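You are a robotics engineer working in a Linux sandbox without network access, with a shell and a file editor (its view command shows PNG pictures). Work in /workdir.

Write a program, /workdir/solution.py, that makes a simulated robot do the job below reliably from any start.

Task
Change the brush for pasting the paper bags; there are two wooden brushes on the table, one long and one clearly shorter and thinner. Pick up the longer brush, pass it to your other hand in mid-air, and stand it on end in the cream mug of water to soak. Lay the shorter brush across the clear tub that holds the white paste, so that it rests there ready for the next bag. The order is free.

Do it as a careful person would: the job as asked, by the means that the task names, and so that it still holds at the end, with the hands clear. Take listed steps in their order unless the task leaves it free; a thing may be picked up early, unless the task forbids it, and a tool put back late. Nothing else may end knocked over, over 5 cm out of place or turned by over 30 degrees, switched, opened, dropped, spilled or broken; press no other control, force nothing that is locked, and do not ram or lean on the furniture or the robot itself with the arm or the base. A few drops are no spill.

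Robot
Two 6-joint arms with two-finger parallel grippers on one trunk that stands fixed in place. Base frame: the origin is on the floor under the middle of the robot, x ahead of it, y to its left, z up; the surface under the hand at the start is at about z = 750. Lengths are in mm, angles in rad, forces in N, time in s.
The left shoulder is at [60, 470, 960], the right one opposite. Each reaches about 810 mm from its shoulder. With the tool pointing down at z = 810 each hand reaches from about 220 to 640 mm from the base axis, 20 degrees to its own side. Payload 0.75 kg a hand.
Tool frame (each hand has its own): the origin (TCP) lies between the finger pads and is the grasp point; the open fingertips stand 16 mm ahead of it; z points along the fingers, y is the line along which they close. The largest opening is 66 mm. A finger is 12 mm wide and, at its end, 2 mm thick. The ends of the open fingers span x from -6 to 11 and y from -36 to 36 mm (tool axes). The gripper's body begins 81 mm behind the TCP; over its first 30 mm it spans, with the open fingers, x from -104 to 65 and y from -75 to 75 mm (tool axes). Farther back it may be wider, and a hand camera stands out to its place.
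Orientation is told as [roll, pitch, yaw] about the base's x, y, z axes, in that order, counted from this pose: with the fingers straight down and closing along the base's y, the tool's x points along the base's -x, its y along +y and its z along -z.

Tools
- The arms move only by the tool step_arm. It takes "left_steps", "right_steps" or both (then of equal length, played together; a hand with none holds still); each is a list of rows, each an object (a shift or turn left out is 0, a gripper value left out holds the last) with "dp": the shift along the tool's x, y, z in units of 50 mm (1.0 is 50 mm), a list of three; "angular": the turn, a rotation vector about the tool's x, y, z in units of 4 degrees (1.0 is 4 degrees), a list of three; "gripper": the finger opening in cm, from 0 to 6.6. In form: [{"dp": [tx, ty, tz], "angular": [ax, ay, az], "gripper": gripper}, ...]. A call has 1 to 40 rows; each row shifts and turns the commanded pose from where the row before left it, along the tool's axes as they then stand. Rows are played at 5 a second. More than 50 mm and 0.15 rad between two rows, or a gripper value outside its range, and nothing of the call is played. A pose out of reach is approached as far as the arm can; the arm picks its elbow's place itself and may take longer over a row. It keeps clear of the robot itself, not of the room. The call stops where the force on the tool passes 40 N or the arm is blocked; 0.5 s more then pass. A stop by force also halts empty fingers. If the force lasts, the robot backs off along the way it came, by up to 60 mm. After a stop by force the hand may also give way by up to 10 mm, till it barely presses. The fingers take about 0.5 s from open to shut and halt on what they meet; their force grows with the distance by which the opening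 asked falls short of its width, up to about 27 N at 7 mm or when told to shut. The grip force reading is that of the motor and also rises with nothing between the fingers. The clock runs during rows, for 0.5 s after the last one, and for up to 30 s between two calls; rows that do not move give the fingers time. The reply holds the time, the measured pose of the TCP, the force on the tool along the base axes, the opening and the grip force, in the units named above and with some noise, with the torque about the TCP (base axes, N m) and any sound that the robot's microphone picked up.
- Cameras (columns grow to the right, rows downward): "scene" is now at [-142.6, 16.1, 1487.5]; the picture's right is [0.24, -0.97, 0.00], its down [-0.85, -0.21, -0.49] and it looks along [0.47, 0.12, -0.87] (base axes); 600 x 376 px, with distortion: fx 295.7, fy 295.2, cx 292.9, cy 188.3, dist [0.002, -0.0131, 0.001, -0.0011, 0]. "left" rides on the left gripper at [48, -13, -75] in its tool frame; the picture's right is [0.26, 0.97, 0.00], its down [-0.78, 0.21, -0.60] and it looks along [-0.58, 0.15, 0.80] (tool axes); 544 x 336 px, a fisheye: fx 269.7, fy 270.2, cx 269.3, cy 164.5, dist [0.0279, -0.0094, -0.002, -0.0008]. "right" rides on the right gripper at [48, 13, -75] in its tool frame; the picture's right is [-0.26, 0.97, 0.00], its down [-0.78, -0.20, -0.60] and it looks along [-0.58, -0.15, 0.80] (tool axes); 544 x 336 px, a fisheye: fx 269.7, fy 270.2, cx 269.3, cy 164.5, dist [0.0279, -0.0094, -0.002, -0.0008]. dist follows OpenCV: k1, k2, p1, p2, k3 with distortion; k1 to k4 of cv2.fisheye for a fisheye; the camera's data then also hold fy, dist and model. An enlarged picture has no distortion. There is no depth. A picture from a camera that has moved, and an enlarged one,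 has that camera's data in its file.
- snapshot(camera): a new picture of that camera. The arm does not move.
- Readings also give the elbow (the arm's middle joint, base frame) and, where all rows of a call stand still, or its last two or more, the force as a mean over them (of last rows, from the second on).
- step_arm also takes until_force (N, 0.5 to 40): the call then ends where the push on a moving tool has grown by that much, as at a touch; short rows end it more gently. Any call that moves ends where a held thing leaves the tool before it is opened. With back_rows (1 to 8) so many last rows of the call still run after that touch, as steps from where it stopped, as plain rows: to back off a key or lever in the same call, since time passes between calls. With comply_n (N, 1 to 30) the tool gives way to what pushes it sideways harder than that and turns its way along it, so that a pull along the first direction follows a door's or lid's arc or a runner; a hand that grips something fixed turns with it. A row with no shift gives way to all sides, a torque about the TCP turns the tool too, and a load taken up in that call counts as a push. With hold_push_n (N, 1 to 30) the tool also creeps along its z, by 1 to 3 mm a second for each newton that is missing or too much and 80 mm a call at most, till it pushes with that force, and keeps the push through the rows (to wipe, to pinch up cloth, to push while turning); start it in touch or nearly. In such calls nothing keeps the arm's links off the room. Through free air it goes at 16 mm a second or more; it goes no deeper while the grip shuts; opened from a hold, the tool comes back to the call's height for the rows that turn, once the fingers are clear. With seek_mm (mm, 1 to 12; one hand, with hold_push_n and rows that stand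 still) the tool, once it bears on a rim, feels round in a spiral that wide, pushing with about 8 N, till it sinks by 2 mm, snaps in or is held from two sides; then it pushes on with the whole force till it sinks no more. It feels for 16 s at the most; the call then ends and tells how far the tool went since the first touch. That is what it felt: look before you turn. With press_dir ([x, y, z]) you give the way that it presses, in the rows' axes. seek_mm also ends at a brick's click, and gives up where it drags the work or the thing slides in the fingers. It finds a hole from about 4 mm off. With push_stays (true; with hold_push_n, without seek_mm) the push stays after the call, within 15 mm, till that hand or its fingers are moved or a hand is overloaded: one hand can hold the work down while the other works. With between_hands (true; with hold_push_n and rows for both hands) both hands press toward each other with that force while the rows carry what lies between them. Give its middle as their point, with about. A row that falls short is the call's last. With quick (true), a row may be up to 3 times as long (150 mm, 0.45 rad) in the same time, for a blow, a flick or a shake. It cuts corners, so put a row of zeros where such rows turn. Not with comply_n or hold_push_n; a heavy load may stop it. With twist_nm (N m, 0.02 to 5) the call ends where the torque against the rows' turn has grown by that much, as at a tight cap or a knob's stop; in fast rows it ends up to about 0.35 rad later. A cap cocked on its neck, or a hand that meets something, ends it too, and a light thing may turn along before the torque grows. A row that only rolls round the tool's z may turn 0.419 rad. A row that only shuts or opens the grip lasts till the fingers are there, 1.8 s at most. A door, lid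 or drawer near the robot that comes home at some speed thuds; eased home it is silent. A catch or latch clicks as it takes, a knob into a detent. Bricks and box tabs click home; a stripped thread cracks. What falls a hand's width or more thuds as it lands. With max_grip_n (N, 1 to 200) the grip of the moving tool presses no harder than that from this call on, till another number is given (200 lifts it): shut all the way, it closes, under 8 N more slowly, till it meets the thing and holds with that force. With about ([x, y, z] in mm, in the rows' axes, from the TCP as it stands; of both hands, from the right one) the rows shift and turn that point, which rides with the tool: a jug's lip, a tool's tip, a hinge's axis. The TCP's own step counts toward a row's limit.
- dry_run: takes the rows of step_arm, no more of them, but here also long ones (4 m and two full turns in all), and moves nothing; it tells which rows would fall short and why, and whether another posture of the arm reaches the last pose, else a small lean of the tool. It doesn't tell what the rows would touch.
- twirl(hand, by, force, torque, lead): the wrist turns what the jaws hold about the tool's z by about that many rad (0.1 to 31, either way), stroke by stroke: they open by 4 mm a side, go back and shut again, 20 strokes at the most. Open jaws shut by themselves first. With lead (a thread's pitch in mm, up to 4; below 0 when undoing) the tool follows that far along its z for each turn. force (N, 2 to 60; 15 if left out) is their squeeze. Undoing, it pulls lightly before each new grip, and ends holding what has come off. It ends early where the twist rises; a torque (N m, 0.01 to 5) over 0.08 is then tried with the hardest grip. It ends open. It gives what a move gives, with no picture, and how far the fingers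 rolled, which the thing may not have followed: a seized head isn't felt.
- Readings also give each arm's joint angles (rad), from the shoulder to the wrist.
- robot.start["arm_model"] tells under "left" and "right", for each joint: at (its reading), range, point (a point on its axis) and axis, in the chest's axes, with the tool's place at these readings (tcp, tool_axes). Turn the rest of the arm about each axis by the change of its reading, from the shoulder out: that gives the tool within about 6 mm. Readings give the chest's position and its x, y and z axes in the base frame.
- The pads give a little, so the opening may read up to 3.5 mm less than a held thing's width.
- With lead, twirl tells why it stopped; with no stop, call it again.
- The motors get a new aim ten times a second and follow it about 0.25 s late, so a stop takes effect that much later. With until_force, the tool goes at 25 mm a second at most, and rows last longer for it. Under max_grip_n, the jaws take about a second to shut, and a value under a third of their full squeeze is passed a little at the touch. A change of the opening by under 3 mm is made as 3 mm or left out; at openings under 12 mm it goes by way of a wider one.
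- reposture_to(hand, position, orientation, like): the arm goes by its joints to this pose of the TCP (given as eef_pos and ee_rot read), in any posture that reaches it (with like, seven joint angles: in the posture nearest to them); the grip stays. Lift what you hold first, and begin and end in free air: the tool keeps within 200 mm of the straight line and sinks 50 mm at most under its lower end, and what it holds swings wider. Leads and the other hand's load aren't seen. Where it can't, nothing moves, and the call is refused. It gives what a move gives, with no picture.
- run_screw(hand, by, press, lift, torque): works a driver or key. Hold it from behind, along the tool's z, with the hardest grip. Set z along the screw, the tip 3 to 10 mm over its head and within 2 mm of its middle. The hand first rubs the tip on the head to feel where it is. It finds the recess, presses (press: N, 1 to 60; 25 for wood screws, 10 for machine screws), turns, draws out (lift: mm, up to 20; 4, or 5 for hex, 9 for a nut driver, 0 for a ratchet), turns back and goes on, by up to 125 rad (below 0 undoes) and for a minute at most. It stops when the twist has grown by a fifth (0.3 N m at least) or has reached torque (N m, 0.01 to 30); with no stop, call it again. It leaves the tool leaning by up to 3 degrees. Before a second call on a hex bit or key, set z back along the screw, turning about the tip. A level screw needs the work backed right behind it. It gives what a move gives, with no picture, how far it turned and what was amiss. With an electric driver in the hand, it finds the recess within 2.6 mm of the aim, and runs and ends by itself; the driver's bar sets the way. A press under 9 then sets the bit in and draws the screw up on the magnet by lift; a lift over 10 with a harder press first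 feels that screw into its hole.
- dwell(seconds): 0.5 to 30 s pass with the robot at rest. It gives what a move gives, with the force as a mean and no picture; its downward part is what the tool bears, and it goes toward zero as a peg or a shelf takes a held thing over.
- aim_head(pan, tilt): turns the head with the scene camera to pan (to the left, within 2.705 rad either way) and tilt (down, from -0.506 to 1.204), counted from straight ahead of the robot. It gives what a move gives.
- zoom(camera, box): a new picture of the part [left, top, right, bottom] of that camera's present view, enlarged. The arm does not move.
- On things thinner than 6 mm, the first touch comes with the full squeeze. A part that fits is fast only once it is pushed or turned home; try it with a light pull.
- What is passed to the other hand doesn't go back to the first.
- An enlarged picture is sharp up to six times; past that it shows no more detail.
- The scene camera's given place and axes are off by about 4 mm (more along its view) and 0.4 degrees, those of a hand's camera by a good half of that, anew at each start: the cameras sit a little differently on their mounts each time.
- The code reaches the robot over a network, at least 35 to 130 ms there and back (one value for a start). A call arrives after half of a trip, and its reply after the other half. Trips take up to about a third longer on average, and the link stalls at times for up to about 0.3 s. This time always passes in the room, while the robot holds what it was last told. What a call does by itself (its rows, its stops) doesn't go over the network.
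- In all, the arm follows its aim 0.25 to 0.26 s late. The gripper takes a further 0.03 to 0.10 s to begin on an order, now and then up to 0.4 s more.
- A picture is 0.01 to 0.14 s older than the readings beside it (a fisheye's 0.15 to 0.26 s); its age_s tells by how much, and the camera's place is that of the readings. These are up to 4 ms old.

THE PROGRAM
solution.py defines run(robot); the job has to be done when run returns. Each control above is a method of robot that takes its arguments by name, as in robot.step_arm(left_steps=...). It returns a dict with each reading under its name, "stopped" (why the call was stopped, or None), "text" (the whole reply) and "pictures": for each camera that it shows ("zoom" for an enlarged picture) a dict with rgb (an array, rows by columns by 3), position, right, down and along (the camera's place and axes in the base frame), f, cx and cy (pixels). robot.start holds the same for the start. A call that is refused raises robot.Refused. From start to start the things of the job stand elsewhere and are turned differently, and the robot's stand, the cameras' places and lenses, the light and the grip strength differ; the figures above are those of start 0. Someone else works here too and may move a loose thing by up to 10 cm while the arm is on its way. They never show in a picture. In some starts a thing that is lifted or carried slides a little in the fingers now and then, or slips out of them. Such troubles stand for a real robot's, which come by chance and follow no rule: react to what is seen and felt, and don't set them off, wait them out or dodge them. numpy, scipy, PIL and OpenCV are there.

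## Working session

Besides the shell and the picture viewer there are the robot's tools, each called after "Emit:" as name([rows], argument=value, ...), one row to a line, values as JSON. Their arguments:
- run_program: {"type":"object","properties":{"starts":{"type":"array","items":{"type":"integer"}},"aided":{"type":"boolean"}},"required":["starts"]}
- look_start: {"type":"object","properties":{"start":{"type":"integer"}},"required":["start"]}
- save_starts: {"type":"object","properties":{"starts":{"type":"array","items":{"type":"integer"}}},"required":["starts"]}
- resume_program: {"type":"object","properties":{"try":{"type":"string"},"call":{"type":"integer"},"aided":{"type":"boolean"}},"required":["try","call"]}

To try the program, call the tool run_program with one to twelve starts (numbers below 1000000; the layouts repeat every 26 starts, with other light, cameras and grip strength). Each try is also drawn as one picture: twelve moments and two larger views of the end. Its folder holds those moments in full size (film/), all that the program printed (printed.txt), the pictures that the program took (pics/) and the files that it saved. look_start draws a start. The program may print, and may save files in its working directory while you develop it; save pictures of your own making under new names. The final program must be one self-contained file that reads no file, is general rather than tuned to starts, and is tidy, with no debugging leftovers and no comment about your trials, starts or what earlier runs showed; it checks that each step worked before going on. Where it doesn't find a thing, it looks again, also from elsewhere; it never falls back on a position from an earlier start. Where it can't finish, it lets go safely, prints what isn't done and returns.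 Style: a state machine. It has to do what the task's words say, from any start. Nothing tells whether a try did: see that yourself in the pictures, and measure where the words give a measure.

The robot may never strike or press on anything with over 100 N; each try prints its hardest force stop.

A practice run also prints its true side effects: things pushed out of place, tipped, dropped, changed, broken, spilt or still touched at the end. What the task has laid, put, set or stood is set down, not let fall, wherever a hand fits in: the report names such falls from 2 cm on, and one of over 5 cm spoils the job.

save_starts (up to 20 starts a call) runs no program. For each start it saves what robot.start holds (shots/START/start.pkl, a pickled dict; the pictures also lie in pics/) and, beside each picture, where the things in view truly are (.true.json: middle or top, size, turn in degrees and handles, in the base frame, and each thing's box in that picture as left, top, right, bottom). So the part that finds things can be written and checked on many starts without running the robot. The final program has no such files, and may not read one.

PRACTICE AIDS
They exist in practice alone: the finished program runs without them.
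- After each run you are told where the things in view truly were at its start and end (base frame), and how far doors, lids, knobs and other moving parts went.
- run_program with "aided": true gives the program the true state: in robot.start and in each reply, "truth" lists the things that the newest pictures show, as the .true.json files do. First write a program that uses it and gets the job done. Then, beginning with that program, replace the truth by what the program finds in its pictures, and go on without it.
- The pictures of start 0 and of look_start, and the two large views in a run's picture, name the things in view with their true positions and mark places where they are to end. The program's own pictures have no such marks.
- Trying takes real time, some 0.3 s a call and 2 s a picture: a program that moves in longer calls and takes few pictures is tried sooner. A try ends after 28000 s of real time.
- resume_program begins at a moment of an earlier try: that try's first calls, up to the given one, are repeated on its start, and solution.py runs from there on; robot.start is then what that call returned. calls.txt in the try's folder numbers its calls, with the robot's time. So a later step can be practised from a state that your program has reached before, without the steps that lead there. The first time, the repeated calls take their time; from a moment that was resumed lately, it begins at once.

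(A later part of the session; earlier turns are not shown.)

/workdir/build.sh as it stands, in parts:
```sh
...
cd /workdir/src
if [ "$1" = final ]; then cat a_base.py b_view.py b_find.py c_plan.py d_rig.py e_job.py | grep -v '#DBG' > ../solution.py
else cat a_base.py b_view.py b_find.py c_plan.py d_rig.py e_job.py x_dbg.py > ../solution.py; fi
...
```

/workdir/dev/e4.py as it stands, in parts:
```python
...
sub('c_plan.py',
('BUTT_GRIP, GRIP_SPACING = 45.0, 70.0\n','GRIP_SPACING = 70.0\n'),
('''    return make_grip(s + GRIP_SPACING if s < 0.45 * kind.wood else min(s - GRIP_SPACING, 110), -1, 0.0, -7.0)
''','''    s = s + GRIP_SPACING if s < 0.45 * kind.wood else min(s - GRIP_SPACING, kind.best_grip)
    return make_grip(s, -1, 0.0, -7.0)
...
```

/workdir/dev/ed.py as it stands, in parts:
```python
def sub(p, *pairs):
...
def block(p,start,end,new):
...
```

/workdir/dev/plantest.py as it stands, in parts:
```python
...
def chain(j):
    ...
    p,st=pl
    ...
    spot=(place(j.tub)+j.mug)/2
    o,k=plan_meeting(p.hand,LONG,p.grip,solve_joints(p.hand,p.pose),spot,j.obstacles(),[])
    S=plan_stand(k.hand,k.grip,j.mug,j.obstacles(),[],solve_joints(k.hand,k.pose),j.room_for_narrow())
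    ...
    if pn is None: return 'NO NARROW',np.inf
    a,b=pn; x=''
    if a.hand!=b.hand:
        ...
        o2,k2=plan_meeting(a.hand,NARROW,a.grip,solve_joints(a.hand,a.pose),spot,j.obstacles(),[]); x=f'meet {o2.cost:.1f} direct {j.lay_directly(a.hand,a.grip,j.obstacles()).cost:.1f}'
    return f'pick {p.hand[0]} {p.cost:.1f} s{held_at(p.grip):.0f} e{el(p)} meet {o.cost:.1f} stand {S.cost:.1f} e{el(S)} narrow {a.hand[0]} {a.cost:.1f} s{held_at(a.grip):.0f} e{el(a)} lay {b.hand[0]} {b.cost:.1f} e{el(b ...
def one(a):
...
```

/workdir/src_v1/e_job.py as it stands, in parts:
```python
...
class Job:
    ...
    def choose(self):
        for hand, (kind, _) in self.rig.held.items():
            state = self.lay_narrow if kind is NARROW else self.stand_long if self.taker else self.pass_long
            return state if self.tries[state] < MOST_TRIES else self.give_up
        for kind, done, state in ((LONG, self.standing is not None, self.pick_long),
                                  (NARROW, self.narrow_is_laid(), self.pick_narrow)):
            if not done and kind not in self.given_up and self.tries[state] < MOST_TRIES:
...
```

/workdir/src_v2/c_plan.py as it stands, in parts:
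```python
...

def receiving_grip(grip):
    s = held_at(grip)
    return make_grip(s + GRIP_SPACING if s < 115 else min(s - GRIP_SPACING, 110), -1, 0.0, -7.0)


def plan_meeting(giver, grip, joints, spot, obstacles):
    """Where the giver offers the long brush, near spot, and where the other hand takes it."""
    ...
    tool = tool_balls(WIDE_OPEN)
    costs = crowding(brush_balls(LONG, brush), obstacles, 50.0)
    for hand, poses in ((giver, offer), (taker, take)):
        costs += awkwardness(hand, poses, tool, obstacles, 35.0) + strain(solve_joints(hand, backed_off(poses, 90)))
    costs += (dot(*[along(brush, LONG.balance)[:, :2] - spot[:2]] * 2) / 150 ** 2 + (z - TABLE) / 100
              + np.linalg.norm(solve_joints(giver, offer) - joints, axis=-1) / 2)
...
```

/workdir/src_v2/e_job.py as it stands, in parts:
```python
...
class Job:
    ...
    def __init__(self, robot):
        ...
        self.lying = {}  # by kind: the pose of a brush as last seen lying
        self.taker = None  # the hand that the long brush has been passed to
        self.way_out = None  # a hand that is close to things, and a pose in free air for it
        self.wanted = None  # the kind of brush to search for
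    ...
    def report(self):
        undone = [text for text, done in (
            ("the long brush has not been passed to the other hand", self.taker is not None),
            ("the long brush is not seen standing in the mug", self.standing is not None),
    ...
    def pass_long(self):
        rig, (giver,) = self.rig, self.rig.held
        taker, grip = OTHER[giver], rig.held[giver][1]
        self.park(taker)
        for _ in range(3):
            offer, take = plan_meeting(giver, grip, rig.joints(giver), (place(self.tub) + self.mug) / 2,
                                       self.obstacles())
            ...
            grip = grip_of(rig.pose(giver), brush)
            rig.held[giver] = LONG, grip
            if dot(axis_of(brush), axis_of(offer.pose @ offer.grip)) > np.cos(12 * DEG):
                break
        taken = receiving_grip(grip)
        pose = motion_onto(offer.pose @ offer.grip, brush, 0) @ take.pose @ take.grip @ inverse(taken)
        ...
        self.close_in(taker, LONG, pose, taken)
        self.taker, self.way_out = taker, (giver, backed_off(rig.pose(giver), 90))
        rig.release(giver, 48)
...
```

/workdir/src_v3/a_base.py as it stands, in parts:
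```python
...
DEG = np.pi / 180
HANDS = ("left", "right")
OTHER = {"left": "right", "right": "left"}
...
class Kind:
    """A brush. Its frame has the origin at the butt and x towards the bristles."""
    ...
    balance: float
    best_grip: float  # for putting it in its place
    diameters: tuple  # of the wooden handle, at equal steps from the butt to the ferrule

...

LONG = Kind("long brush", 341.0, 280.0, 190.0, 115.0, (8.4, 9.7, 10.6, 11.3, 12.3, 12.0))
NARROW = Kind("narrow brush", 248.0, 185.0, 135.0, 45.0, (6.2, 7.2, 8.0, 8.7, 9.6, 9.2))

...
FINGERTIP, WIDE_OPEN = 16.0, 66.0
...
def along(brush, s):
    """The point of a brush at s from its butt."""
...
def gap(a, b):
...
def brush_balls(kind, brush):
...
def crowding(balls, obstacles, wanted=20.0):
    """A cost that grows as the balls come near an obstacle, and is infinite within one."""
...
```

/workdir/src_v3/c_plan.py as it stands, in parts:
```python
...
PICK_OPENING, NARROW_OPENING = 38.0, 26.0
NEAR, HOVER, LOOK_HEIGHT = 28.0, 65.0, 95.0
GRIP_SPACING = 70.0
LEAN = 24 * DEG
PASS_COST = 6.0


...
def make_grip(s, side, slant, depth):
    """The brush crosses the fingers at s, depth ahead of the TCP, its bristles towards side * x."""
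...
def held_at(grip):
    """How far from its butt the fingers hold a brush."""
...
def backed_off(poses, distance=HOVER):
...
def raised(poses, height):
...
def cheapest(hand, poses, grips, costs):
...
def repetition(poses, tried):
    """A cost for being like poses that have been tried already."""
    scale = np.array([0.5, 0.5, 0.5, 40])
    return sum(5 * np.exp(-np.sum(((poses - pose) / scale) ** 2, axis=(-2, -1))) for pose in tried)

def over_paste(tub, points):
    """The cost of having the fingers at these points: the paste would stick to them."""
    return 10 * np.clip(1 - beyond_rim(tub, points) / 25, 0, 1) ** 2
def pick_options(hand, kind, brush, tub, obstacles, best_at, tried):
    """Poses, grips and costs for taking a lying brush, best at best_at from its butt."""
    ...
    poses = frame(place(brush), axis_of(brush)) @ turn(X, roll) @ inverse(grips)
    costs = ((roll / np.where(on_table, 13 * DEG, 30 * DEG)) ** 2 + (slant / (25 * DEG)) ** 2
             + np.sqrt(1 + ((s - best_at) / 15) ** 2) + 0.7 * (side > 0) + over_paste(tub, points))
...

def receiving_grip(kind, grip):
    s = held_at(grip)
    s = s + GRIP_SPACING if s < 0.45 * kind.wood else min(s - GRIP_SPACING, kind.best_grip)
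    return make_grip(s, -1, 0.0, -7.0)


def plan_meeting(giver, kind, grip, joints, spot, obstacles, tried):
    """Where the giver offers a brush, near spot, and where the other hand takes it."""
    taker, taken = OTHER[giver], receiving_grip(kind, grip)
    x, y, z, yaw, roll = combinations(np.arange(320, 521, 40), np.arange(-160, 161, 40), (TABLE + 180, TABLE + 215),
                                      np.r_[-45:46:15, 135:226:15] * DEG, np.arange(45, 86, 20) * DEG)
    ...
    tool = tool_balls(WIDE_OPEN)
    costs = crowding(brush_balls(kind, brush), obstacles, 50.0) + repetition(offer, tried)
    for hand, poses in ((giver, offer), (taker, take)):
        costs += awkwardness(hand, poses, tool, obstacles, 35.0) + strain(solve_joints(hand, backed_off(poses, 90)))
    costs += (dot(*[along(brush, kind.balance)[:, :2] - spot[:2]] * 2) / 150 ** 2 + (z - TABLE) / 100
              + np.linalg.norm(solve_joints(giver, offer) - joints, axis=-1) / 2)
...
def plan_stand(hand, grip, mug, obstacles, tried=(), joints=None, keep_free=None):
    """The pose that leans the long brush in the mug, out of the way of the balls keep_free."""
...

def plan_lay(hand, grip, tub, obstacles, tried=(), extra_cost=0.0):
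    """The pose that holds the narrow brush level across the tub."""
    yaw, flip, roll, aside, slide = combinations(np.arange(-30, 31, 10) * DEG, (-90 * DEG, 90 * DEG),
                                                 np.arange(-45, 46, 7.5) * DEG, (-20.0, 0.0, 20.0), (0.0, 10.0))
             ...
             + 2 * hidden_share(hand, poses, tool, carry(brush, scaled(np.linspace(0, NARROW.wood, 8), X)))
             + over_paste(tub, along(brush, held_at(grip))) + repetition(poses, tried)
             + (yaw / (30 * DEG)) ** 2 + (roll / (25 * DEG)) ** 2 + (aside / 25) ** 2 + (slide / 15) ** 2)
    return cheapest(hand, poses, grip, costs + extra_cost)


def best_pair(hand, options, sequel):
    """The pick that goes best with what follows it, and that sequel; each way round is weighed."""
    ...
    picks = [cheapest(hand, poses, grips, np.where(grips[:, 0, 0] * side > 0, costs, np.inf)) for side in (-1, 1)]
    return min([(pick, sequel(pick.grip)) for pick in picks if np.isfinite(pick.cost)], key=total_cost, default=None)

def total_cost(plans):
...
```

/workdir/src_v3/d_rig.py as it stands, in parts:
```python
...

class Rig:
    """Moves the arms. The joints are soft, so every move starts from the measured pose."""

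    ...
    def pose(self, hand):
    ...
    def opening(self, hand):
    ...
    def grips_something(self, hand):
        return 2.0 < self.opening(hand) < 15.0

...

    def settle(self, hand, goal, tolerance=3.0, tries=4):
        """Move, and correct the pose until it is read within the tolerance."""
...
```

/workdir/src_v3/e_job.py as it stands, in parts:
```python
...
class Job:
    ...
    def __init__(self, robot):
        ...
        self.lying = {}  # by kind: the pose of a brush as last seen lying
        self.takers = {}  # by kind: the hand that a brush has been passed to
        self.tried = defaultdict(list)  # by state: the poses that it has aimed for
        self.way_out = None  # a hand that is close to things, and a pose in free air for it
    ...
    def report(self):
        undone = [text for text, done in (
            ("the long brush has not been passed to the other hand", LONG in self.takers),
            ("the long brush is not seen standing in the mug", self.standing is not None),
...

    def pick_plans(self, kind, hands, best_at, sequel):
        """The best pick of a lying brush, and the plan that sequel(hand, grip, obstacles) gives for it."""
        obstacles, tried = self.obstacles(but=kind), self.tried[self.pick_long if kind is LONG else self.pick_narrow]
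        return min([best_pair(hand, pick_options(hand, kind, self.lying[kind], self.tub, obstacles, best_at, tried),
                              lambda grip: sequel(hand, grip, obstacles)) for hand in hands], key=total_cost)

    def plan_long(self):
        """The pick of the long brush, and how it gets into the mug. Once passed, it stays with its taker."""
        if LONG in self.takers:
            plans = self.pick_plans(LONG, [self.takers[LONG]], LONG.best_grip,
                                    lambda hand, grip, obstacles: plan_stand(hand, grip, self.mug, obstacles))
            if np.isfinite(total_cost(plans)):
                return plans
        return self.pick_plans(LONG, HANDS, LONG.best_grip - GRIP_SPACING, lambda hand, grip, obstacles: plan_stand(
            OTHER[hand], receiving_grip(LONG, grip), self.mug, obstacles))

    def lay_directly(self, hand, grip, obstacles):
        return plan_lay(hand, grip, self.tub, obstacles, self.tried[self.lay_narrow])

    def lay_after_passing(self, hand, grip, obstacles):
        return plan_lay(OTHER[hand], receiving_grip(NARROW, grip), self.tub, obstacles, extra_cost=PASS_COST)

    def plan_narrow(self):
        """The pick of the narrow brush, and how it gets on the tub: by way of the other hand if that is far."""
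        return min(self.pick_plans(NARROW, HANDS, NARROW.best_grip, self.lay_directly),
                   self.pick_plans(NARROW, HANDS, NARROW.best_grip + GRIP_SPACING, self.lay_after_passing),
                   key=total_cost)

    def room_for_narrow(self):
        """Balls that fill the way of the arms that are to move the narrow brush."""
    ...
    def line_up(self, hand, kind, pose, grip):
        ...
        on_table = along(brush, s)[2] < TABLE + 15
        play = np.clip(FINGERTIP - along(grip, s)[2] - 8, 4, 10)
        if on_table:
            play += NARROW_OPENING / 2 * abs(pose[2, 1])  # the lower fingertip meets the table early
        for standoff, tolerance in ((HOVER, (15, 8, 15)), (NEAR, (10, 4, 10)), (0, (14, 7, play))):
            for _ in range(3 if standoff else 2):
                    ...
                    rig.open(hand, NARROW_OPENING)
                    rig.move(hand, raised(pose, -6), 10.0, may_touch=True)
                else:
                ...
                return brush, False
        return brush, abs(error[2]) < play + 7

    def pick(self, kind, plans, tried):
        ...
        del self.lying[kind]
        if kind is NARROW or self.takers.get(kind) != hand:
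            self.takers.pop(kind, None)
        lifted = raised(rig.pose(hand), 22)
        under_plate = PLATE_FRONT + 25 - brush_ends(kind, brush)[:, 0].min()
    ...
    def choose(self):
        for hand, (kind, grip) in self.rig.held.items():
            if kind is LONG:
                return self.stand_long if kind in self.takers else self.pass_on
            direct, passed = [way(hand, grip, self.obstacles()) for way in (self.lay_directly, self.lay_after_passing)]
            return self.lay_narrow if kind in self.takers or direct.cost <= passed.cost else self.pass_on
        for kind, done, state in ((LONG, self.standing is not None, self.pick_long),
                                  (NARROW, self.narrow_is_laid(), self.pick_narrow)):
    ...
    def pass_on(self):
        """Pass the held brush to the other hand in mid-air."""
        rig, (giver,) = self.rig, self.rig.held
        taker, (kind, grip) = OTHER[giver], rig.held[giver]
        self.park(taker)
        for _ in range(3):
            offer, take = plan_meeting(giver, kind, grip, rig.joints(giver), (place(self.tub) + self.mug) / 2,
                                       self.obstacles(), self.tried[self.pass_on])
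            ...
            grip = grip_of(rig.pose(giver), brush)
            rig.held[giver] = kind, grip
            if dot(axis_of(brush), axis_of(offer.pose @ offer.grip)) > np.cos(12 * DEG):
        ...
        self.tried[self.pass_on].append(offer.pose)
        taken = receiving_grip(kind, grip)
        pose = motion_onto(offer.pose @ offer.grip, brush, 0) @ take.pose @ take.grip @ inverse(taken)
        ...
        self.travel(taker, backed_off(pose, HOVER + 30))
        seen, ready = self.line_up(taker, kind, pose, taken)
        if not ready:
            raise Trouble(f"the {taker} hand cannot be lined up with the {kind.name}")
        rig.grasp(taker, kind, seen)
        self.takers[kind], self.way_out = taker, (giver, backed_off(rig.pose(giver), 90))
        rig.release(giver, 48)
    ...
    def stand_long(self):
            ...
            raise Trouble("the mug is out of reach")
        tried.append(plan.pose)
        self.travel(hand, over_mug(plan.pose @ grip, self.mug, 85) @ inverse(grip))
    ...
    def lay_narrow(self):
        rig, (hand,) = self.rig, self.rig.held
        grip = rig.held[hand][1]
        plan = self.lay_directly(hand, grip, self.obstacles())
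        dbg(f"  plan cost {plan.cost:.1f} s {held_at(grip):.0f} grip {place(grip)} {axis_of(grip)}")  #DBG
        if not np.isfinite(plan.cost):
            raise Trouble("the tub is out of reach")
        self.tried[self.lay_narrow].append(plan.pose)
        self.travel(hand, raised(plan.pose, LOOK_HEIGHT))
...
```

```bash
cd /workdir && python3 - <<'E'
import sys; sys.path.insert(0,'dev')
from ed import *
sub('a_base.py',('''    best_grip: float  # for putting it in its place
''',''),
('Kind("long brush", 341.0, 280.0, 190.0, 115.0, ','Kind("long brush", 341.0, 280.0, 190.0, '),
('Kind("narrow brush", 248.0, 185.0, 135.0, 45.0, ','Kind("narrow brush", 248.0, 185.0, 135.0, '))
sub('c_plan.py',('''GRIP_SPACING = 70.0
LEAN = 24 * DEG
PASS_COST = 6.0
''','''BUTT_GRIP, GRIP_SPACING = 45.0, 70.0
LEAN = 24 * DEG
'''),
('''def receiving_grip(kind, grip):
    s = held_at(grip)
    s = s + GRIP_SPACING if s < 0.45 * kind.wood else min(s - GRIP_SPACING, kind.best_grip)
    return make_grip(s, -1, 0.0, -7.0)
''','''def receiving_grip(grip):
    """The taker's grip on the long brush: beside the giver's, and well above the mug."""
    s = held_at(grip)
    s = s + GRIP_SPACING if s < 0.45 * LONG.wood else min(s - GRIP_SPACING, BUTT_GRIP + GRIP_SPACING)
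    return make_grip(s, -1, 0.0, -7.0)
'''),
('''def plan_meeting(giver, kind, grip, joints, spot, obstacles, tried):
    """Where the giver offers a brush, near spot, and where the other hand takes it."""
    taker, taken = OTHER[giver], receiving_grip(kind, grip)
''','''def plan_meeting(giver, grip, joints, spot, obstacles, tried):
    """Where the giver offers the long brush, near spot, and where the other hand takes it."""
    taker, taken = OTHER[giver], receiving_grip(grip)
'''),
('costs = crowding(brush_balls(kind, brush), obstacles, 50.0)','costs = crowding(brush_balls(LONG, brush), obstacles, 50.0)'),
('along(brush, kind.balance)[:, :2] - spot[:2]','along(brush, LONG.balance)[:, :2] - spot[:2]'),
('''def plan_lay(hand, grip, tub, obstacles, tried=(), extra_cost=0.0):
    """The pose that holds the narrow brush level across the tub."""
''','''def plan_lay(hand, picked, grip, tub, obstacles, tried):
    """The pose that holds the narrow brush level across the tub, with the side up that it had when picked."""
    picked_roll = -np.arcsin((picked @ grip)[2, 1])
'''),
('''             + over_paste(tub, along(brush, held_at(grip))) + repetition(poses, tried)
             + (yaw / (30 * DEG)) ** 2 + (roll / (25 * DEG)) ** 2 + (aside / 25) ** 2 + (slide / 15) ** 2)
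    return cheapest(hand, poses, grip, costs + extra_cost)
''','''             + over_paste(tub, along(brush, held_at(grip))) / 2 + repetition(poses, tried)
             + (yaw / (30 * DEG)) ** 2 + (aside / 25) ** 2 + (slide / 15) ** 2
             + (roll / (30 * DEG)) ** 2 + ((roll - picked_roll) / (22 * DEG)) ** 4)
    return cheapest(hand, poses, grip, costs)
'''),
('(pick, sequel(pick.grip))','(pick, sequel(pick))'),
('''    """The cost of having the fingers at these points: the paste would stick to them."""''','''    """The cost of having the fingers at these points: the paste sticks to them if they touch it."""'''),
('(roll / np.where(on_table, 13 * DEG, 30 * DEG)) ** 2 + (slant / (25 * DEG)) ** 2','(roll / np.where(on_table, 13 * DEG, 30 * DEG)) ** 2 + (slant / (20 * DEG)) ** 2'),
('return sum(5 * np.exp(','return sum(4 * np.exp('))
sub('d_rig.py',('return 2.0 < self.opening(hand) < 15.0','return 0.8 < self.opening(hand) < 15.0'),
('''    def settle(self''','''    def touch_down(self, hand, goal):
        """Move down to a pose on the table, and on until the fingertips bear on it."""
        if gap(self.pose(hand), goal) < 15:
            self.move(hand, backed_off(goal, NEAR), 10.0)
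        self.move(hand, raised(goal, -3), 10.0, may_touch=True)
        for _ in range(4):
            if self.reading[hand + "_ft_force"][2] > TOUCH or self.reading["stopped"]:
                return
            self.move(hand, raised(self.pose(hand), -3), 10.0, may_touch=True)

    def settle(self'''),
('''
class Rig:''','''
TOUCH = 9.5  # N, more than the joints' friction shows on the way down


class Rig:'''))
sub('e_job.py',('''        self.takers = {}  # by kind: the hand that a brush has been passed to
''','''        self.taker = None  # the hand that the long brush has been passed to
'''),
('LONG in self.takers),','self.taker is not None),'))
block('e_job.py','    def pick_plans(','    def room_for_narrow','''    def pick_plans(self, kind, hands, best_at, sequel):
        """The best pick of a lying brush, and the plan that sequel(pick, obstacles) gives for it."""
        obstacles, tried = self.obstacles(but=kind), self.tried[self.pick_long if kind is LONG else self.pick_narrow]
        return min([best_pair(hand, pick_options(hand, kind, self.lying[kind], self.tub, obstacles, best_at, tried),
                              lambda pick: sequel(pick, obstacles)) for hand in hands], key=total_cost)

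    def plan_long(self):
        """The pick of the long brush, and how it gets into the mug. Once passed, it stays with its taker."""
        def stand(pick, obstacles):
            return plan_stand(pick.hand, pick.grip, self.mug, obstacles)

        def pass_and_stand(pick, obstacles):
            return plan_stand(OTHER[pick.hand], receiving_grip(pick.grip), self.mug, obstacles)

        plans = self.pick_plans(LONG, [self.taker], BUTT_GRIP + GRIP_SPACING, stand) if self.taker else None
        return plans if np.isfinite(total_cost(plans)) else self.pick_plans(LONG, HANDS, BUTT_GRIP, pass_and_stand)

    def plan_narrow(self):
        """The pick of the narrow brush, by its butt or its middle, and how it gets on the tub."""
        def lay(pick, obstacles):
            return plan_lay(pick.hand, pick.pose, pick.grip, self.tub, obstacles, self.tried[self.lay_narrow])

        return min([self.pick_plans(NARROW, HANDS, best_at, lay) for best_at in (BUTT_GRIP, NARROW.balance)],
                   key=total_cost)

''')
sub('e_job.py',('''        play = np.clip(FINGERTIP - along(grip, s)[2] - 8, 4, 10)
        if on_table:
            play += NARROW_OPENING / 2 * abs(pose[2, 1])  # the lower fingertip meets the table early
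''','''        play = 16 if on_table else np.clip(FINGERTIP - along(grip, s)[2] - 8, 4, 10)  # the table sets the depth
'''),
('rig.move(hand, raised(pose, -6), 10.0, may_touch=True)','rig.touch_down(hand, pose)'),
('return brush, abs(error[2]) < play + 7','return brush, abs(error[2]) < 14'),
('''        if kind is NARROW or self.takers.get(kind) != hand:
            self.takers.pop(kind, None)
''','''        if kind is LONG and hand != self.taker:
            self.taker = None
'''),
('''        for hand, (kind, grip) in self.rig.held.items():
            if kind is LONG:
                return self.stand_long if kind in self.takers else self.pass_on
            direct, passed = [way(hand, grip, self.obstacles()) for way in (self.lay_directly, self.lay_after_passing)]
            return self.lay_narrow if kind in self.takers or direct.cost <= passed.cost else self.pass_on
''','''        for hand, (kind, _) in self.rig.held.items():
            if kind is NARROW:
                return self.lay_narrow
            return self.stand_long if hand == self.taker else self.pass_on
'''),
('''        """Pass the held brush to the other hand in mid-air."""''','''        """Pass the long brush to the other hand in mid-air."""'''),
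('taker, (kind, grip) = OTHER[giver], rig.held[giver]','taker, grip = OTHER[giver], rig.held[giver][1]'),
('plan_meeting(giver, kind, grip, rig.joints','plan_meeting(giver, grip, rig.joints'),
('rig.held[giver] = kind, grip','rig.held[giver] = LONG, grip'),
('taken = receiving_grip(kind, grip)','taken = receiving_grip(grip)'),
('self.line_up(taker, kind, pose, taken)','self.line_up(taker, LONG, pose, taken)'),
('cannot be lined up with the {kind.name}")','cannot be lined up with the long brush")'),
('rig.grasp(taker, kind, seen)','rig.grasp(taker, LONG, seen)'),
('self.takers[kind], self.way_out = taker,','self.taker, self.way_out = taker,'),
('''        grip = rig.held[hand][1]
        plan = self.lay_directly(hand, grip, self.obstacles())
''','''        grip, tried = rig.held[hand][1], self.tried[self.lay_narrow]
        plan = plan_lay(hand, self.tried[self.pick_narrow][-1], grip, self.tub, self.obstacles(), tried)
'''),
('self.tried[self.lay_narrow].append(plan.pose)','tried.append(plan.pose)'))
s=open('dev/plantest.py').read()
a=s.index("    a,b=pn; x=''"); b=s.index("    return f'pick {p.hand[0]}")
s=s[:a]+"    a,b=pn; rl=lambda q:-np.degrees(np.arcsin((q.pose@q.grip)[2,1])); x=f'rolls {rl(a):.0f} {rl(b):.0f}'\n"+s[b:]
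s=s.replace('plan_meeting(p.hand,LONG,p.grip','plan_meeting(p.hand,p.grip')
open('dev/plantest.py','w').write(s)
E
./build.sh && time python3 dev/plantest.py 0 0
```

```text
1589 ../solution.py
0 - [0. 0.] pick r 1.0 s45 e74 meet 2.5 stand 3.0 e69 narrow l 1.0 s45 e74 lay l 1.8 e77 rolls -0 -0 5.5s
1 - [0. 0.] pick l 1.2 s45 e62 meet 2.6 stand 1.7 e101 narrow r 1.0 s45 e105 lay r 2.1 e73 rolls -0 15 6.2s
2 - [0. 0.] pick l 1.0 s45 e74 meet 3.0 stand 1.1 e113 narrow l 1.0 s45 e106 lay l 1.1 e70 rolls -0 7 5.5s
3 - [0. 0.] pick l 1.1 s45 e117 meet 3.6 stand 4.2 e62 narrow l 1.7 s45 e105 lay l 0.8 e135 rolls -0 -0 5.6s
4 - [0. 0.] pick l 1.0 s45 e68 meet 2.8 stand 2.3 e115 narrow r 1.1 s45 e121 lay r 3.2 e66 rolls 4 22 6.9s
5 - [0. 0.] pick l 1.2 s45 e60 meet 2.8 stand 1.1 e104 narrow l 1.0 s45 e66 lay l 1.8 e80 rolls -0 -0 5.1s
6 - [0. 0.] pick l 1.0 s45 e74 meet 3.2 stand 1.2 e97 narrow l 2.0 s45 e120 lay l 1.2 e67 rolls -12 -0 6.6s
7 - [0. 0.] pick l 2.9 s45 e58 meet 2.8 stand 1.2 e117 narrow r 1.1 s45 e61 lay r 1.9 e66 rolls 4 15 4.9s
8 - [0. 0.] pick l 1.4 s45 e58 meet 2.6 stand 1.2 e130 narrow l 1.5 s45 e61 lay l 1.8 e77 rolls -8 -0 6.6s
9 - [0. 0.] pick l 11.3 s35 e57 meet 2.9 stand 3.2 e143 narrow r 2.4 s55 e124 lay r 1.5 e75 rolls 8 15 6.7s
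10 - [0. 0.] pick l 1.2 s45 e60 meet 2.7 stand 1.1 e107 narrow l 1.0 s45 e81 lay l 1.8 e80 rolls -0 -0 5.8s
11 - [0. 0.] pick l 1.0 s45 e74 meet 2.9 stand 1.1 e103 narrow l 2.1 s45 e75 lay l 0.8 e70 rolls 8 7 7.1s
12 - [0. 0.] pick l 1.4 s45 e58 meet 2.5 stand 1.2 e125 narrow l 1.9 s45 e92 lay l 1.8 e85 rolls -12 -7 5.8s
13 - [0. 0.] pick l 1.2 s45 e64 meet 3.0 stand 1.2 e88 narrow l 2.0 s45 e81 lay l 1.6 e66 rolls 8 -0 4.3s
14 - [0. 0.] pick l 1.0 s45 e74 meet 3.1 stand 1.2 e107 narrow l 1.3 s45 e115 lay l 1.1 e70 rolls -4 7 5.4s
15 - [0. 0.] pick l 2.9 s45 e58 meet 2.8 stand 1.2 e113 narrow r 1.0 s45 e76 lay r 2.1 e66 rolls -0 15 5.4s
16 - [0. 0.] pick l 1.4 s45 e58 meet 2.5 stand 1.2 e117 narrow r 1.6 s45 e117 lay r 2.3 e69 rolls 8 22 5.8s
17 - [0. 0.] pick l 1.2 s45 e64 meet 2.9 stand 1.1 e88 narrow l 1.0 s45 e90 lay l 1.7 e88 rolls -0 -7 4.2s
18 - [0. 0.] pick l 1.2 s45 e60 meet 2.8 stand 1.2 e102 narrow l 2.1 s135 e57 lay l 7.1 e73 rolls 8 -0 4.4s
19 - [0. 0.] pick l 1.0 s45 e83 meet 3.0 stand 1.1 e115 narrow l 5.2 s65 e72 lay l 2.4 e106 rolls -20 -7 6.2s
20 - [0. 0.] pick l 1.0 s45 e74 meet 3.0 stand 3.6 e91 narrow l 2.3 s55 e66 lay l 1.3 e70 rolls -0 7 7.0s
21 - [0. 0.] pick l 1.0 s45 e74 meet 2.9 stand 1.1 e98 narrow l 1.7 s45 e77 lay l 0.8 e70 rolls -0 7 5.9s
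22 - [0. 0.] pick l 1.4 s45 e58 meet 2.7 stand 1.2 e106 narrow l 1.1 s45 e86 lay l 1.8 e77 rolls -0 -0 5.6s
23 - [0. 0.] pick l 1.4 s45 e58 meet 2.6 stand 1.2 e134 narrow l 1.1 s45 e70 lay l 1.8 e77 rolls -4 -0 6.0s
24 - [0. 0.] pick l 2.1 s45 e60 meet 3.0 stand 1.2 e65 narrow l 6.4 s65 e55 lay l 4.6 e61 rolls -24 -30 3.2s
25 - [0. 0.] pick l 1.0 s45 e74 meet 3.1 stand 1.1 e103 narrow l 1.3 s45 e108 lay l 1.1 e70 rolls -4 7 5.5s
26
real	1m15.313s
user	2m27.341s
sys	0m0.615s
```

```bash
cd /workdir && time python3 dev/plantest.py 7.2 1 4 5 8 2 3
```

```text
9 narrow [-57.  61.] pick l 11.3 s35 e57 meet 2.9 stand 1.4 e147 narrow r 2.3 s155 e96 lay r 5.6 e85 rolls 4 -0 5.8s
24 narrow [ 65. -65.] pick l 2.1 s45 e60 meet 3.0 stand 2.4 e68 narrow l 16.2 s175 e52 lay l 9.6 e66 rolls -32 -15 2.7s
9 narrow [-42.  61.] pick l 11.3 s35 e57 meet 2.9 stand 1.2 e147 narrow r 1.7 s135 e100 lay r 5.9 e87 rolls 4 -0 5.9s
23 narrow [-41. -71.] pick l 1.4 s45 e58 meet 2.6 stand 1.8 e134 narrow r 1.7 s145 e118 lay r 10.7 e63 rolls -8 -30 6.8s
24 narrow [ 34. -62.] pick l 2.1 s45 e60 meet 3.0 stand 1.3 e65 narrow l 15.9 s155 e51 lay l 9.6 e65 rolls -40 -38 3.2s
9 narrow [47. 50.] pick l 11.3 s35 e57 meet 2.9 stand 1.4 e147 narrow r 1.3 s55 e120 lay r 1.2 e84 rolls -0 -0 5.6s
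9 narrow [-12.  60.] pick l 11.4 s35 e57 meet 2.9 stand 1.2 e143 narrow r 2.8 s55 e113 lay r 1.5 e75 rolls 12 15 7.1s
18 narrow [ -8. -71.] pick l 1.2 s45 e60 meet 2.8 stand 1.9 e94 narrow r 1.0 s45 e99 lay r 9.8 e56 rolls -0 30 4.6s
24 narrow [ 13. -72.] pick l 2.1 s45 e60 meet 3.0 stand 1.2 e65 narrow l 11.7 s175 e53 lay l 12.2 e59 rolls -32 -45 4.5s
9 mug [  6. -60.] pick l 11.3 s35 e57 meet 3.2 stand 1.2 e146 narrow r 2.4 s55 e124 lay r 1.5 e75 rolls 8 15 5.3s
0 tub [ 50. -79.] pick l 14.0 s75 e56 meet 2.7 stand 3.2 e119 narrow l 1.0 s45 e74 lay l 2.7 e65 rolls -0 -15 5.6s
7 tub [-24. -84.] pick l 11.0 s55 e54 meet 3.7 stand 1.2 e118 narrow r 1.1 s45 e61 lay r 1.6 e87 rolls 4 7 4.8s
15 tub [ 67. -67.] pick l 24.9 s165 e52 meet 3.2 stand 1.2 e119 narrow r 1.0 s45 e76 lay r 2.0 e66 rolls -0 15 3.8s
18 tub [82. 38.] pick l 1.4 s45 e61 meet 2.9 stand 1.1 e102 narrow l 2.1 s135 e57 lay l 7.4 e66 rolls 8 7 3.8s
156
real	7m39.801s
user	14m45.364s
sys	0m1.219s
```

Emit:
run_program(starts=[52,70,76,44,71,96], aided=true)

```text
start 52: the program ran to its end; ended at 172 s after 92 calls; force stops 0; side effects: none; picture: runs/025_start52/film.png
truly, at the start (base frame, mm): paste brush middle [414.0, 63.0, 811.0], turned 64.0 degrees; mug middle [391.0, -166.0, 797.0], turned -89.0 degrees; narrow brush middle [264.0, -56.0, 755.0], turned -118.0 degrees; paste tub middle [429.0, 64.0, 778.0], turned -81.0 degrees; starch paste middle [424.0, 77.0, 769.0]; bone folder middle [442.0, -289.0, 753.0], turned -18.0 degrees; half-made paper bag middle [368.0, 358.0, 754.0]; card mat middle [375.0, 362.0, 750.0], its own corners [[238.0, 591.0, 750.0], [226.0, 138.0, 750.0], [509.0, 151.0, 750.0], [525.0, 568.0, 750.0]], 100% lying open; cardboard former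 middle [453.0, 359.0, 753.0], turned -90.0 degrees; paper sheet under the former middle [366.0, 392.0, 751.0], its own corners [[213.0, 618.0, 750.0], [224.0, 149.0, 751.0], [519.0, 189.0, 751.0], [508.0, 610.0, 750.0]], 100% lying open
truly, at the end (base frame, mm): paste brush middle [437.0, -101.0, 902.0], turned -134.0 degrees; mug middle [391.0, -166.0, 797.0], turned -89.0 degrees; narrow brush middle [441.0, 61.0, 810.0], turned -3.0 degrees; paste tub middle [429.0, 64.0, 778.0], turned -81.0 degrees; paper sheet under the former middle [366.0, 392.0, 751.0], its own corners [[213.0, 618.0, 750.0], [224.0, 149.0, 751.0], [519.0, 189.0, 751.0], [508.0, 610.0, 750.0]], 100% lying open; half-made paper bag middle [368.0, 358.0, 754.0]; card mat middle [375.0, 362.0, 750.0], its own corners [[238.0, 591.0, 750.0], [226.0, 138.0, 750.0], [509.0, 151.0, 750.0], [525.0, 568.0, 750.0]], 100% lying open; cardboard former middle [453.0, 359.0, 753.0], turned -90.0 degrees; bone folder middle [442.0, -289.0, 753.0], turned -18.0 degrees; paper bag middle [475.0, 711.0, 752.0]; paper bag middle [500.0, 750.0, 782.0]; paper bag middle [478.0, 758.0, 775.0]; paper bag middle [479.0, 753.0, 771.0]; paper bag middle [492.0, 755.0, 778.0]; paper bag middle [478.0, 750.0, 768.0]; paper bag middle [473.0, 749.0, 764.0]
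Done.

start 70: the program ran to its end; ended at 158 s after 92 calls; force stops 0; side effects: none; picture: runs/025_start70/film.png
truly, at the start (base frame, mm): paste brush middle [464.0, 113.0, 811.0], turned 64.0 degrees; mug middle [521.0, -126.0, 797.0], turned -82.0 degrees; narrow brush middle [334.0, -91.0, 755.0], turned 160.0 degrees; paste tub middle [479.0, 114.0, 778.0], turned -81.0 degrees; starch paste middle [474.0, 127.0, 769.0]; bone folder middle [492.0, -239.0, 753.0], turned -18.0 degrees; half-made paper bag middle [418.0, 408.0, 754.0]; card mat middle [425.0, 412.0, 750.0], its own corners [[288.0, 641.0, 750.0], [276.0, 188.0, 750.0], [559.0, 201.0, 750.0], [575.0, 618.0, 750.0]], 100% lying open; paper sheet under the former middle [416.0, 442.0, 751.0], its own corners [[263.0, 668.0, 750.0], [274.0, 199.0, 751.0], [569.0, 239.0, 751.0], [558.0, 660.0, 750.0]], 100% lying open; cardboard former middle [503.0, 409.0, 753.0], turned -90.0 degrees
truly, at the end (base frame, mm): paste brush middle [581.0, -120.0, 898.0], turned 165.0 degrees; mug middle [521.0, -126.0, 797.0], turned -82.0 degrees; narrow brush middle [480.0, 120.0, 810.0], turned -169.0 degrees; paste tub middle [478.0, 114.0, 778.0], turned -81.0 degrees; paper sheet under the former middle [416.0, 442.0, 751.0], its own corners [[263.0, 668.0, 750.0], [274.0, 199.0, 751.0], [569.0, 239.0, 751.0], [558.0, 660.0, 750.0]], 100% lying open; half-made paper bag middle [418.0, 408.0, 754.0]; card mat middle [425.0, 412.0, 750.0], its own corners [[288.0, 641.0, 750.0], [276.0, 188.0, 750.0], [559.0, 201.0, 750.0], [575.0, 618.0, 750.0]], 100% lying open; cardboard former middle [503.0, 409.0, 753.0], turned -90.0 degrees; bone folder middle [492.0, -239.0,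 753.0], turned -18.0 degrees
Done.

start 76: the program ran to its end; ended at 187 s after 106 calls; force stops 0; side effects: none; picture: runs/025_start76/film.png
truly, at the start (base frame, mm): paste brush middle [614.0, 163.0, 811.0], turned 64.0 degrees; mug middle [639.0, -74.0, 797.0], turned 169.0 degrees; narrow brush middle [463.0, -25.0, 755.0], turned 58.0 degrees; paste tub middle [629.0, 164.0, 778.0], turned -81.0 degrees; starch paste middle [624.0, 177.0, 769.0]; half-made paper bag middle [568.0, 458.0, 754.0]; card mat middle [575.0, 462.0, 750.0], its own corners [[438.0, 691.0, 750.0], [426.0, 238.0, 750.0], [709.0, 251.0, 750.0], [725.0, 668.0, 750.0]], 100% lying open; paper sheet under the former middle [566.0, 492.0, 751.0], its own corners [[413.0, 718.0, 750.0], [424.0, 249.0, 751.0], [719.0, 289.0, 751.0], [708.0, 710.0, 750.0]], 100% lying open
truly, at the end (base frame, mm): paste brush middle [694.0, -129.0, 898.0], turned 125.0 degrees; mug middle [639.0, -74.0, 797.0], turned 169.0 degrees; narrow brush middle [621.0, 162.0, 810.0], turned 31.0 degrees; paste tub middle [629.0, 164.0, 778.0], turned -81.0 degrees; paper sheet under the former middle [566.0, 492.0, 751.0], its own corners [[413.0, 718.0, 750.0], [424.0, 249.0, 751.0], [719.0, 289.0, 751.0], [708.0, 710.0, 750.0]], 100% lying open; half-made paper bag middle [568.0, 458.0, 754.0]; card mat middle [575.0, 462.0, 750.0], its own corners [[438.0, 691.0, 750.0], [426.0, 238.0, 750.0], [709.0, 251.0, 750.0], [725.0, 668.0, 750.0]], 100% lying open
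pick_narrow: the narrow brush slipped out of the left hand
Done.

start 44: the program ran to its end; ended at 155 s after 90 calls; force stops 0; side effects: none; picture: runs/025_start44/film.png
truly, at the start (base frame, mm): paste brush middle [464.0, 113.0, 811.0], turned 64.0 degrees; mug middle [521.0, -126.0, 797.0], turned -82.0 degrees; narrow brush middle [334.0, -91.0, 755.0], turned 160.0 degrees; paste tub middle [479.0, 114.0, 778.0], turned -81.0 degrees; bone folder middle [492.0, -239.0, 753.0], turned -18.0 degrees; starch paste middle [474.0, 127.0, 769.0]; half-made paper bag middle [418.0, 408.0, 754.0]; card mat middle [425.0, 412.0, 750.0], its own corners [[288.0, 641.0, 750.0], [276.0, 188.0, 750.0], [559.0, 201.0, 750.0], [575.0, 618.0, 750.0]], 100% lying open
truly, at the end (base frame, mm): paste brush middle [571.0, -145.0, 898.0], turned 145.0 degrees; mug middle [521.0, -126.0, 797.0], turned -82.0 degrees; narrow brush middle [490.0, 110.0, 810.0], turned 179.0 degrees; paste tub middle [478.0, 114.0, 778.0], turned -81.0 degrees; paper sheet under the former middle [416.0, 442.0, 751.0], its own corners [[263.0, 668.0, 750.0], [274.0, 199.0, 751.0], [569.0, 239.0, 751.0], [558.0, 660.0, 750.0]], 100% lying open; half-made paper bag middle [418.0, 408.0, 754.0]; card mat middle [425.0, 412.0, 750.0], its own corners [[288.0, 641.0, 750.0], [276.0, 188.0, 750.0], [559.0, 201.0, 750.0], [575.0, 618.0, 750.0]], 100% lying open; cardboard former middle [503.0, 409.0, 753.0], turned -90.0 degrees; bone folder middle [492.0, -239.0, 753.0], turned -18.0 degrees
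Done.

start 71: the program ran to its end; ended at 174 s after 101 calls; force stops 0; side effects: none; picture: runs/025_start71/film.png
truly, at the start (base frame, mm): paste brush middle [364.0, 163.0, 811.0], turned 64.0 degrees; mug middle [379.0, -80.0, 797.0], turned -177.0 degrees; narrow brush middle [216.0, -20.0, 755.0], turned -78.0 degrees; paste tub middle [379.0, 163.0, 778.0], turned -81.0 degrees; bone folder middle [392.0, -189.0, 753.0], turned -18.0 degrees; starch paste middle [374.0, 177.0, 769.0]; half-made paper bag middle [318.0, 458.0, 754.0]
truly, at the end (base frame, mm): paste brush middle [451.0, -116.0, 903.0], turned 146.0 degrees; mug middle [379.0, -80.0, 797.0], turned -177.0 degrees; narrow brush middle [385.0, 162.0, 810.0], turned -171.0 degrees; paste tub middle [379.0, 164.0, 778.0], turned -81.0 degrees; half-made paper bag middle [318.0, 458.0, 754.0]; card mat middle [325.0, 462.0, 750.0], its own corners [[188.0, 691.0, 750.0], [176.0, 238.0, 750.0], [459.0, 251.0, 750.0], [475.0, 668.0, 750.0]], 100% lying open; paper sheet under the former middle [316.0, 492.0, 751.0], its own corners [[163.0, 718.0, 750.0], [174.0, 249.0, 751.0], [469.0, 289.0, 751.0], [458.0, 710.0, 750.0]], 100% lying open; cardboard former middle [403.0, 459.0, 753.0], turned -90.0 degrees; starch paste middle [380.0, 170.0, 771.0]; bone folder middle [392.0, -189.0, 753.0], turned -18.0 degrees
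Done.

start 96: the program ran to its end; ended at 153 s after 89 calls; force stops 0; side effects: none; picture: runs/025_start96/film.png
truly, at the start (base frame, mm): paste brush middle [464.0, 113.0, 811.0], turned 64.0 degrees; mug middle [521.0, -126.0, 797.0], turned -82.0 degrees; narrow brush middle [334.0, -91.0, 755.0], turned 160.0 degrees; paste tub middle [479.0, 113.0, 778.0], turned -81.0 degrees; starch paste middle [474.0, 127.0, 769.0]; half-made paper bag middle [418.0, 408.0, 754.0]; card mat middle [425.0, 412.0, 750.0], its own corners [[288.0, 641.0, 750.0], [276.0, 188.0, 750.0], [559.0, 201.0, 750.0], [575.0, 618.0, 750.0]], 100% lying open; bone folder middle [492.0, -239.0, 753.0], turned -18.0 degrees; paper sheet under the former middle [416.0, 442.0, 751.0], its own corners [[263.0, 668.0, 750.0], [274.0, 199.0, 751.0], [569.0, 239.0, 751.0], [558.0, 660.0, 750.0]], 100% lying open; cardboard former middle [503.0, 409.0, 753.0], turned -90.0 degrees
truly, at the end (base frame, mm): paste brush middle [559.0, -158.0, 898.0], turned 133.0 degrees; mug middle [521.0, -126.0, 797.0], turned -82.0 degrees; narrow brush middle [473.0, 109.0, 810.0], turned -169.0 degrees; paste tub middle [479.0, 114.0, 778.0], turned -81.0 degrees; paper sheet under the former middle [416.0, 442.0, 751.0], its own corners [[263.0, 668.0, 750.0], [274.0, 199.0, 751.0], [569.0, 239.0, 751.0], [558.0, 660.0, 750.0]], 100% lying open; half-made paper bag middle [418.0, 408.0, 754.0]; card mat middle [425.0, 412.0, 750.0], its own corners [[288.0, 641.0, 750.0], [276.0, 188.0, 750.0], [559.0, 201.0, 750.0], [575.0, 618.0, 750.0]], 100% lying open; cardboard former middle [503.0, 409.0, 753.0], turned -90.0 degrees; bone folder middle [492.0, -239.0,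 753.0], turned -18.0 degrees
Done.
```

```bash
cd /workdir && awk '/STATE pick_narrow/{f=1} f' runs/025_start76/dbg.txt | grep -v 'pic#.*zoom\|mug share\|tub score\|standing score' | head -75 | cut -c1-175; python3 dev/grasps.py 25 pick_narrow
```

```text
STATE pick_narrow t101 cpu13
  plan left cost 6.2+4.5 s 65 z [ 0.2 -0.4 -0.9]
      t110 l n2 p[ 335.2  475.  1086.6] q[  2 -16 102  -2  93   2] F[-2 -1 -5] w37.6 g0.2 
      t114 l n20 p[416.8 -27.  834.5] q[ -53   43   71   -8   39 -102] F[-12  17   4] w37.6 g0.1 
      t116 l n5 p[415.7 -42.5 823.7] q[ -53   46   68  -10   39 -101] F[-8 11  4] w37.6 g0.1 
    pic#21 left
    measure n54 whole[0 1] misfit 1.4 bias 0.17 d [-8.   2.7  0.3] a [-0.9 -0. ]
  standoff 65.0 error [ 5.7 -1.4  3.2] moved [-2.2 -8.1  0.8]
      t118 l n6 p[423.2 -64.1 790.4] q[ -54   54   60   -9   39 -103] F[-14  20   4] w37.6 g0.0 
    pic#22 left
    measure n57 whole[0 1] misfit 2.1 bias 0.14 d [-3.3 -0.9 -2.6] a [ 0.1 -0.7]
  standoff 28.0 error [ 2.6  2.4 -2.4] moved [-3.8 -7.2  2.8]
      t119 l n2 p[423.2 -64.4 790.4] q[ -54   54   60   -9   39 -103] F[-7 11  3] w25.4 g0.0 
      t121 l n6 p[426.4 -76.1 772.3] q[ -55   58   55   -8   39 -104] F[-11  17   9] w25.6 g0.2 
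      t123 l n4 p[426.7 -76.6 772.3] q[ -55   59   55   -8   39 -104] F[-10  18  12] w25.6 g0.3 
    pic#23 left
    measure n58 whole[0 0] misfit 3.7 bias 0.02 d [ 0.9  0.5 -2.4] a [ 0.1 -0.5]
  standoff 0 error [0.2 3.4 1.1] moved [-4.3 -6.9  5.2]
      t124 l n2 p[426.4 -77.5 768.4] q[ -55   59   54   -9   39 -104] F[-16  23   9] w6.9 g32.8 
      t127 l n11 p[413.2 -60.4 820.1] q[ -55   50   60   -8   44 -105] F[ 7 -8  1] w0.0 g25.2 stopped in row 9 (left hand): the held thing left the tool; the commanded pose is
   TEXT time: 127.0 | left_eef_pos: [413.2, -60.4, 820.1] | left_ee_rot: [-0.396, 0.239, 0.907] | left_ft_force: [7.0, -8.0, 0.8] | left_wrist_torque: [0.31, 0.24, -0.1] | lef
  TROUBLE the narrow brush slipped out of the left hand
STATE recover t127 cpu15
      t129 l n2 p[413.2 -60.3 819.9] q[ -55   51   60   -8   44 -105] F[ 5 -6  1] w26.0 g0.0 
      t130 l n6 p[406.3 -41.1 822.4] q[ -54   46   69   -9   40 -103] F[ 16 -21  -5] w26.0 g0.1 
STATE survey t130 cpu15
      t135 l n20 p[ 339.1  475.6 1079.9] q[  3 -16 103  -3  92   3] F[15 -1  5] w26.0 g0.1 
    handle 0 narrow brush n59 whole[1 1] tufts[1.  0.1] misfit 38.8 bias -0.11 mid[420.6 -70.5 755. ] yaw-126.0 el0.0
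    handle 0 narrow brush n59 whole[1 1] tufts[0.1 1. ] misfit 2.8 bias -0.21 mid[457.6 -19.5 755. ] yaw54.0 el0.0
  mug [659.5 -73.9 845. ] 12 TRUE [639.0, -74.0, 797.0] yaw169.0 foot750.0
  tub [629.  167.8 806. ] 99 TRUE [629.0, 164.0, 778.0] yaw-81.0 foot750.0
  long mid[ 697.1 -125.7  898.4] yaw126.0 el-56.0 TRUE [694.0, -129.0, 898.0] yaw126.0 el55 foot754.0
  narrow mid[457.6 -19.5 755. ] yaw54.0 el0.0 TRUE [458.0, -20.0, 755.0] yaw55.0 el1 foot748.0
STATE pick_narrow t135 cpu19
  plan left cost 6.0+3.5 s 55 z [ 0.2 -0.4 -0.9]
      t144 l n2 p[ 337.7  476.  1079.4] q[  3 -16 103  -3  92   3] F[2 0 3] w38.0 g0.0 
      t149 l n21 p[398.8 -26.6 838.1] q[-54  41  75 -10  39  82] F[-11  16   3] w38.0 g0.0 
      t151 l n5 p[404.7 -41.8 821.6] q[-54  45  70 -12  38  83] F[-13  18   3] w38.0 g0.1 
    pic#28 left
    measure n36 whole[1 0] misfit 5.8 bias 0.16 d [ 1.7  1.8 -1.2] a [-0.1  2.5]
  standoff 65.0 error [ 1.   1.8 -2. ] moved [1.9 0.7 1.8]
      t153 l n6 p[413.6 -58.6 791.9] q[-54  52  64 -12  37  83] F[-14  20   4] w38.0 g0.1 
    pic#29 left
    measure n35 whole[1 0] misfit 6.2 bias 0.21 d [ 5.1 -0.4 -2. ] a [0.1 1.7]
  standoff 28.0 error [-0.2 -2.  -2.2] moved [1.1 1.5 3.6]
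      t154 l n2 p[413.8 -59.5 792.2] q[-54  52  63 -12  38  83] F[-15  20   3] w26.0 g0.0 
      t156 l n6 p[418.9 -70.3 773.8] q[-54  56  59 -12  38  82] F[-15  24  11] w26.2 g0.8 
    pic#30 left
    measure n32 whole[1 0] misfit 23.7 bias 0.13 d [ 5.5 -0.7 -2.5] a [-0.  -0.9]
  standoff 0 error [ 0.1 -5.6  1.5] moved [-0.1  2.5  5.4]
      t157 l n2 p[418.5 -70.5 770.8] q[-54  57  58 -11  38  82] F[-10  14   8] w6.9 g33.3 
      t160 l n11 p[406.  -51.6 833.8] q[-54  47  64 -11  44  81] F[ 16 -22  -6] w6.9 g33.2 
STATE lay_narrow t160 cpu21
  plan cost 3.0 s 44 grip [-43.3  -0.   21.6] [ 1.   0.  -0.2]
      t164 l n14 p[548.7 131.7 913.4] q[-26  40  63 -32  63 139] F[13 -8 -6] w6.9 g32.4 
    measure n44 whole[1 0] misfit 38.4 bias 0.34 d [-14.7  -1.8   0. ] a [ 0.6 -0.2]
  held mid[605.6 157.5 901.4] yaw28.8 el-0.6 TRUE [607.0, 155.0, 899.0] yaw28.0 el2 foot891.0
  lay change [14.3  6.3  2.4] [-0.8 -4.1 -2.7]
      t168 l n8 p[564.5 135.3 872.6] q[-24  47  60 -37  62 144] F[-24  10   2] w6.9 g33.2 
      t169 l n5 p[563.4 136.4 848.6] q[-24  49  60 -37  61 144] F[-25  10   0] w6.9 g33.1 
      t172 l n8 p[567.  136.2 829.1] q[-24  51  60 -37  59 146] F[ 6 -2  5] w6.9 g33.3 
      t173 l n4 p[564.3 137.5 823.1] q[-24  51  61 -37  58 146] F[ 1 -1  5] w6.9 g32.9 
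  lay error [ 1.   0.7 -0.5]
    measure n39 whole[1 0] misfit 33.3 bias 0.04 d [-19.9  -2.1   0.4] a [-0.1 -0.6]
  held mid[615.1 161.8 807.2] yaw30.1 el-4.2 TRUE [621.0, 162.0, 810.0] yaw31.0 el1 foot803.0
      t177 l n6 p[563.2 137.5 823.6] q[-24  51  61 -37  59 146] F[-19   8   0] w26.9 g0.0 
      t180 l n10 p[556.9 138.7 865.7] q[-24  48  57 -35  67 140] F[ 0  0 -9] w26.9 g0.1 
STATE survey t180 cpu21
      t185 l n23 p[ 337.4  470.6 1086.4] q[  2 -17 103  -2  92   1] F[14 -1  6] w26.9 g0.0 
    handle 0 narrow brush n66 whole[1 1] tufts[0.  0.9] misfit 11.1 bias -0.20 mid[622.5 166.1 809.7] yaw31.4 el1.2
  mug [659.3 -74.  845. ] 12 TRUE [639.0, -74.0, 797.0] yaw169.0 foot750.0
  tub [628.  168.9 806. ] 99 TRUE [629.0, 164.0, 778.0] yaw-81.0 foot750.0
  long mid[ 696.9 -125.7  898.4] yaw126.0 el-56.0 TRUE [694.0, -129.0, 898.0] yaw125.0 el55 foot754.0
  narrow mid[622.5 166.1 809.7] yaw31.4 el1.2 TRUE [621.0, 162.0, 810.0] yaw31.0 el0 foot805.0
025_start44 pick_narrow z 766.5 Fz 12 g 1.3 | z 764.9 w 8.3 g 32.7 | error [-2.5 -0.9  2. ] moved  | 2.2+7.1 s 145 z [ 0.2 -0.2 -1. ]
025_start52 pick_narrow z 762.5 Fz 10 g 0.0 | z 762.1 w 6.3 g 25.7 | error [ 0.2 -2.6 -4.4] moved  | ost 1.0+1.8 s 45 z [ 0.  0. -1.]
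025_start70 pick_narrow z 766.4 Fz 12 g 2.0 | z 765. w 8.6 g 21.1 | error [-0.3 -1.1  1.7] moved  | 2.0+7.1 s 135 z [ 0.2 -0.2 -1. ]
025_start71 pick_narrow z 774. Fz 18 g 0.1 | z 772.1 w 6.6 g 33.0 | error [-0.4  1.1  4.5] moved  |  6.7+1.6 s 55 z [-0.4 -0.  -0.9]
025_start76 pick_narrow z 772.3 Fz 12 g 0.3 | z 768.4 w 6.9 g 32.8 | error [0.2 3.4 1.1] moved [-4 |  6.2+4.5 s 65 z [ 0.2 -0.4 -0.9]
025_start76 pick_narrow z 773.8 Fz 11 g 0.8 | z 770.8 w 6.9 g 33.3 | error [ 0.1 -5.6  1.5] moved  |  6.0+3.5 s 55 z [ 0.2 -0.4 -0.9]
025_start96 pick_narrow z 766.3 Fz 12 g 1.0 | z 764.6 w 8.2 g 32.6 | error [-0.8  0.5  1.6] moved  | 2.5+7.4 s 145 z [ 0.2 -0.2 -1. ]
```

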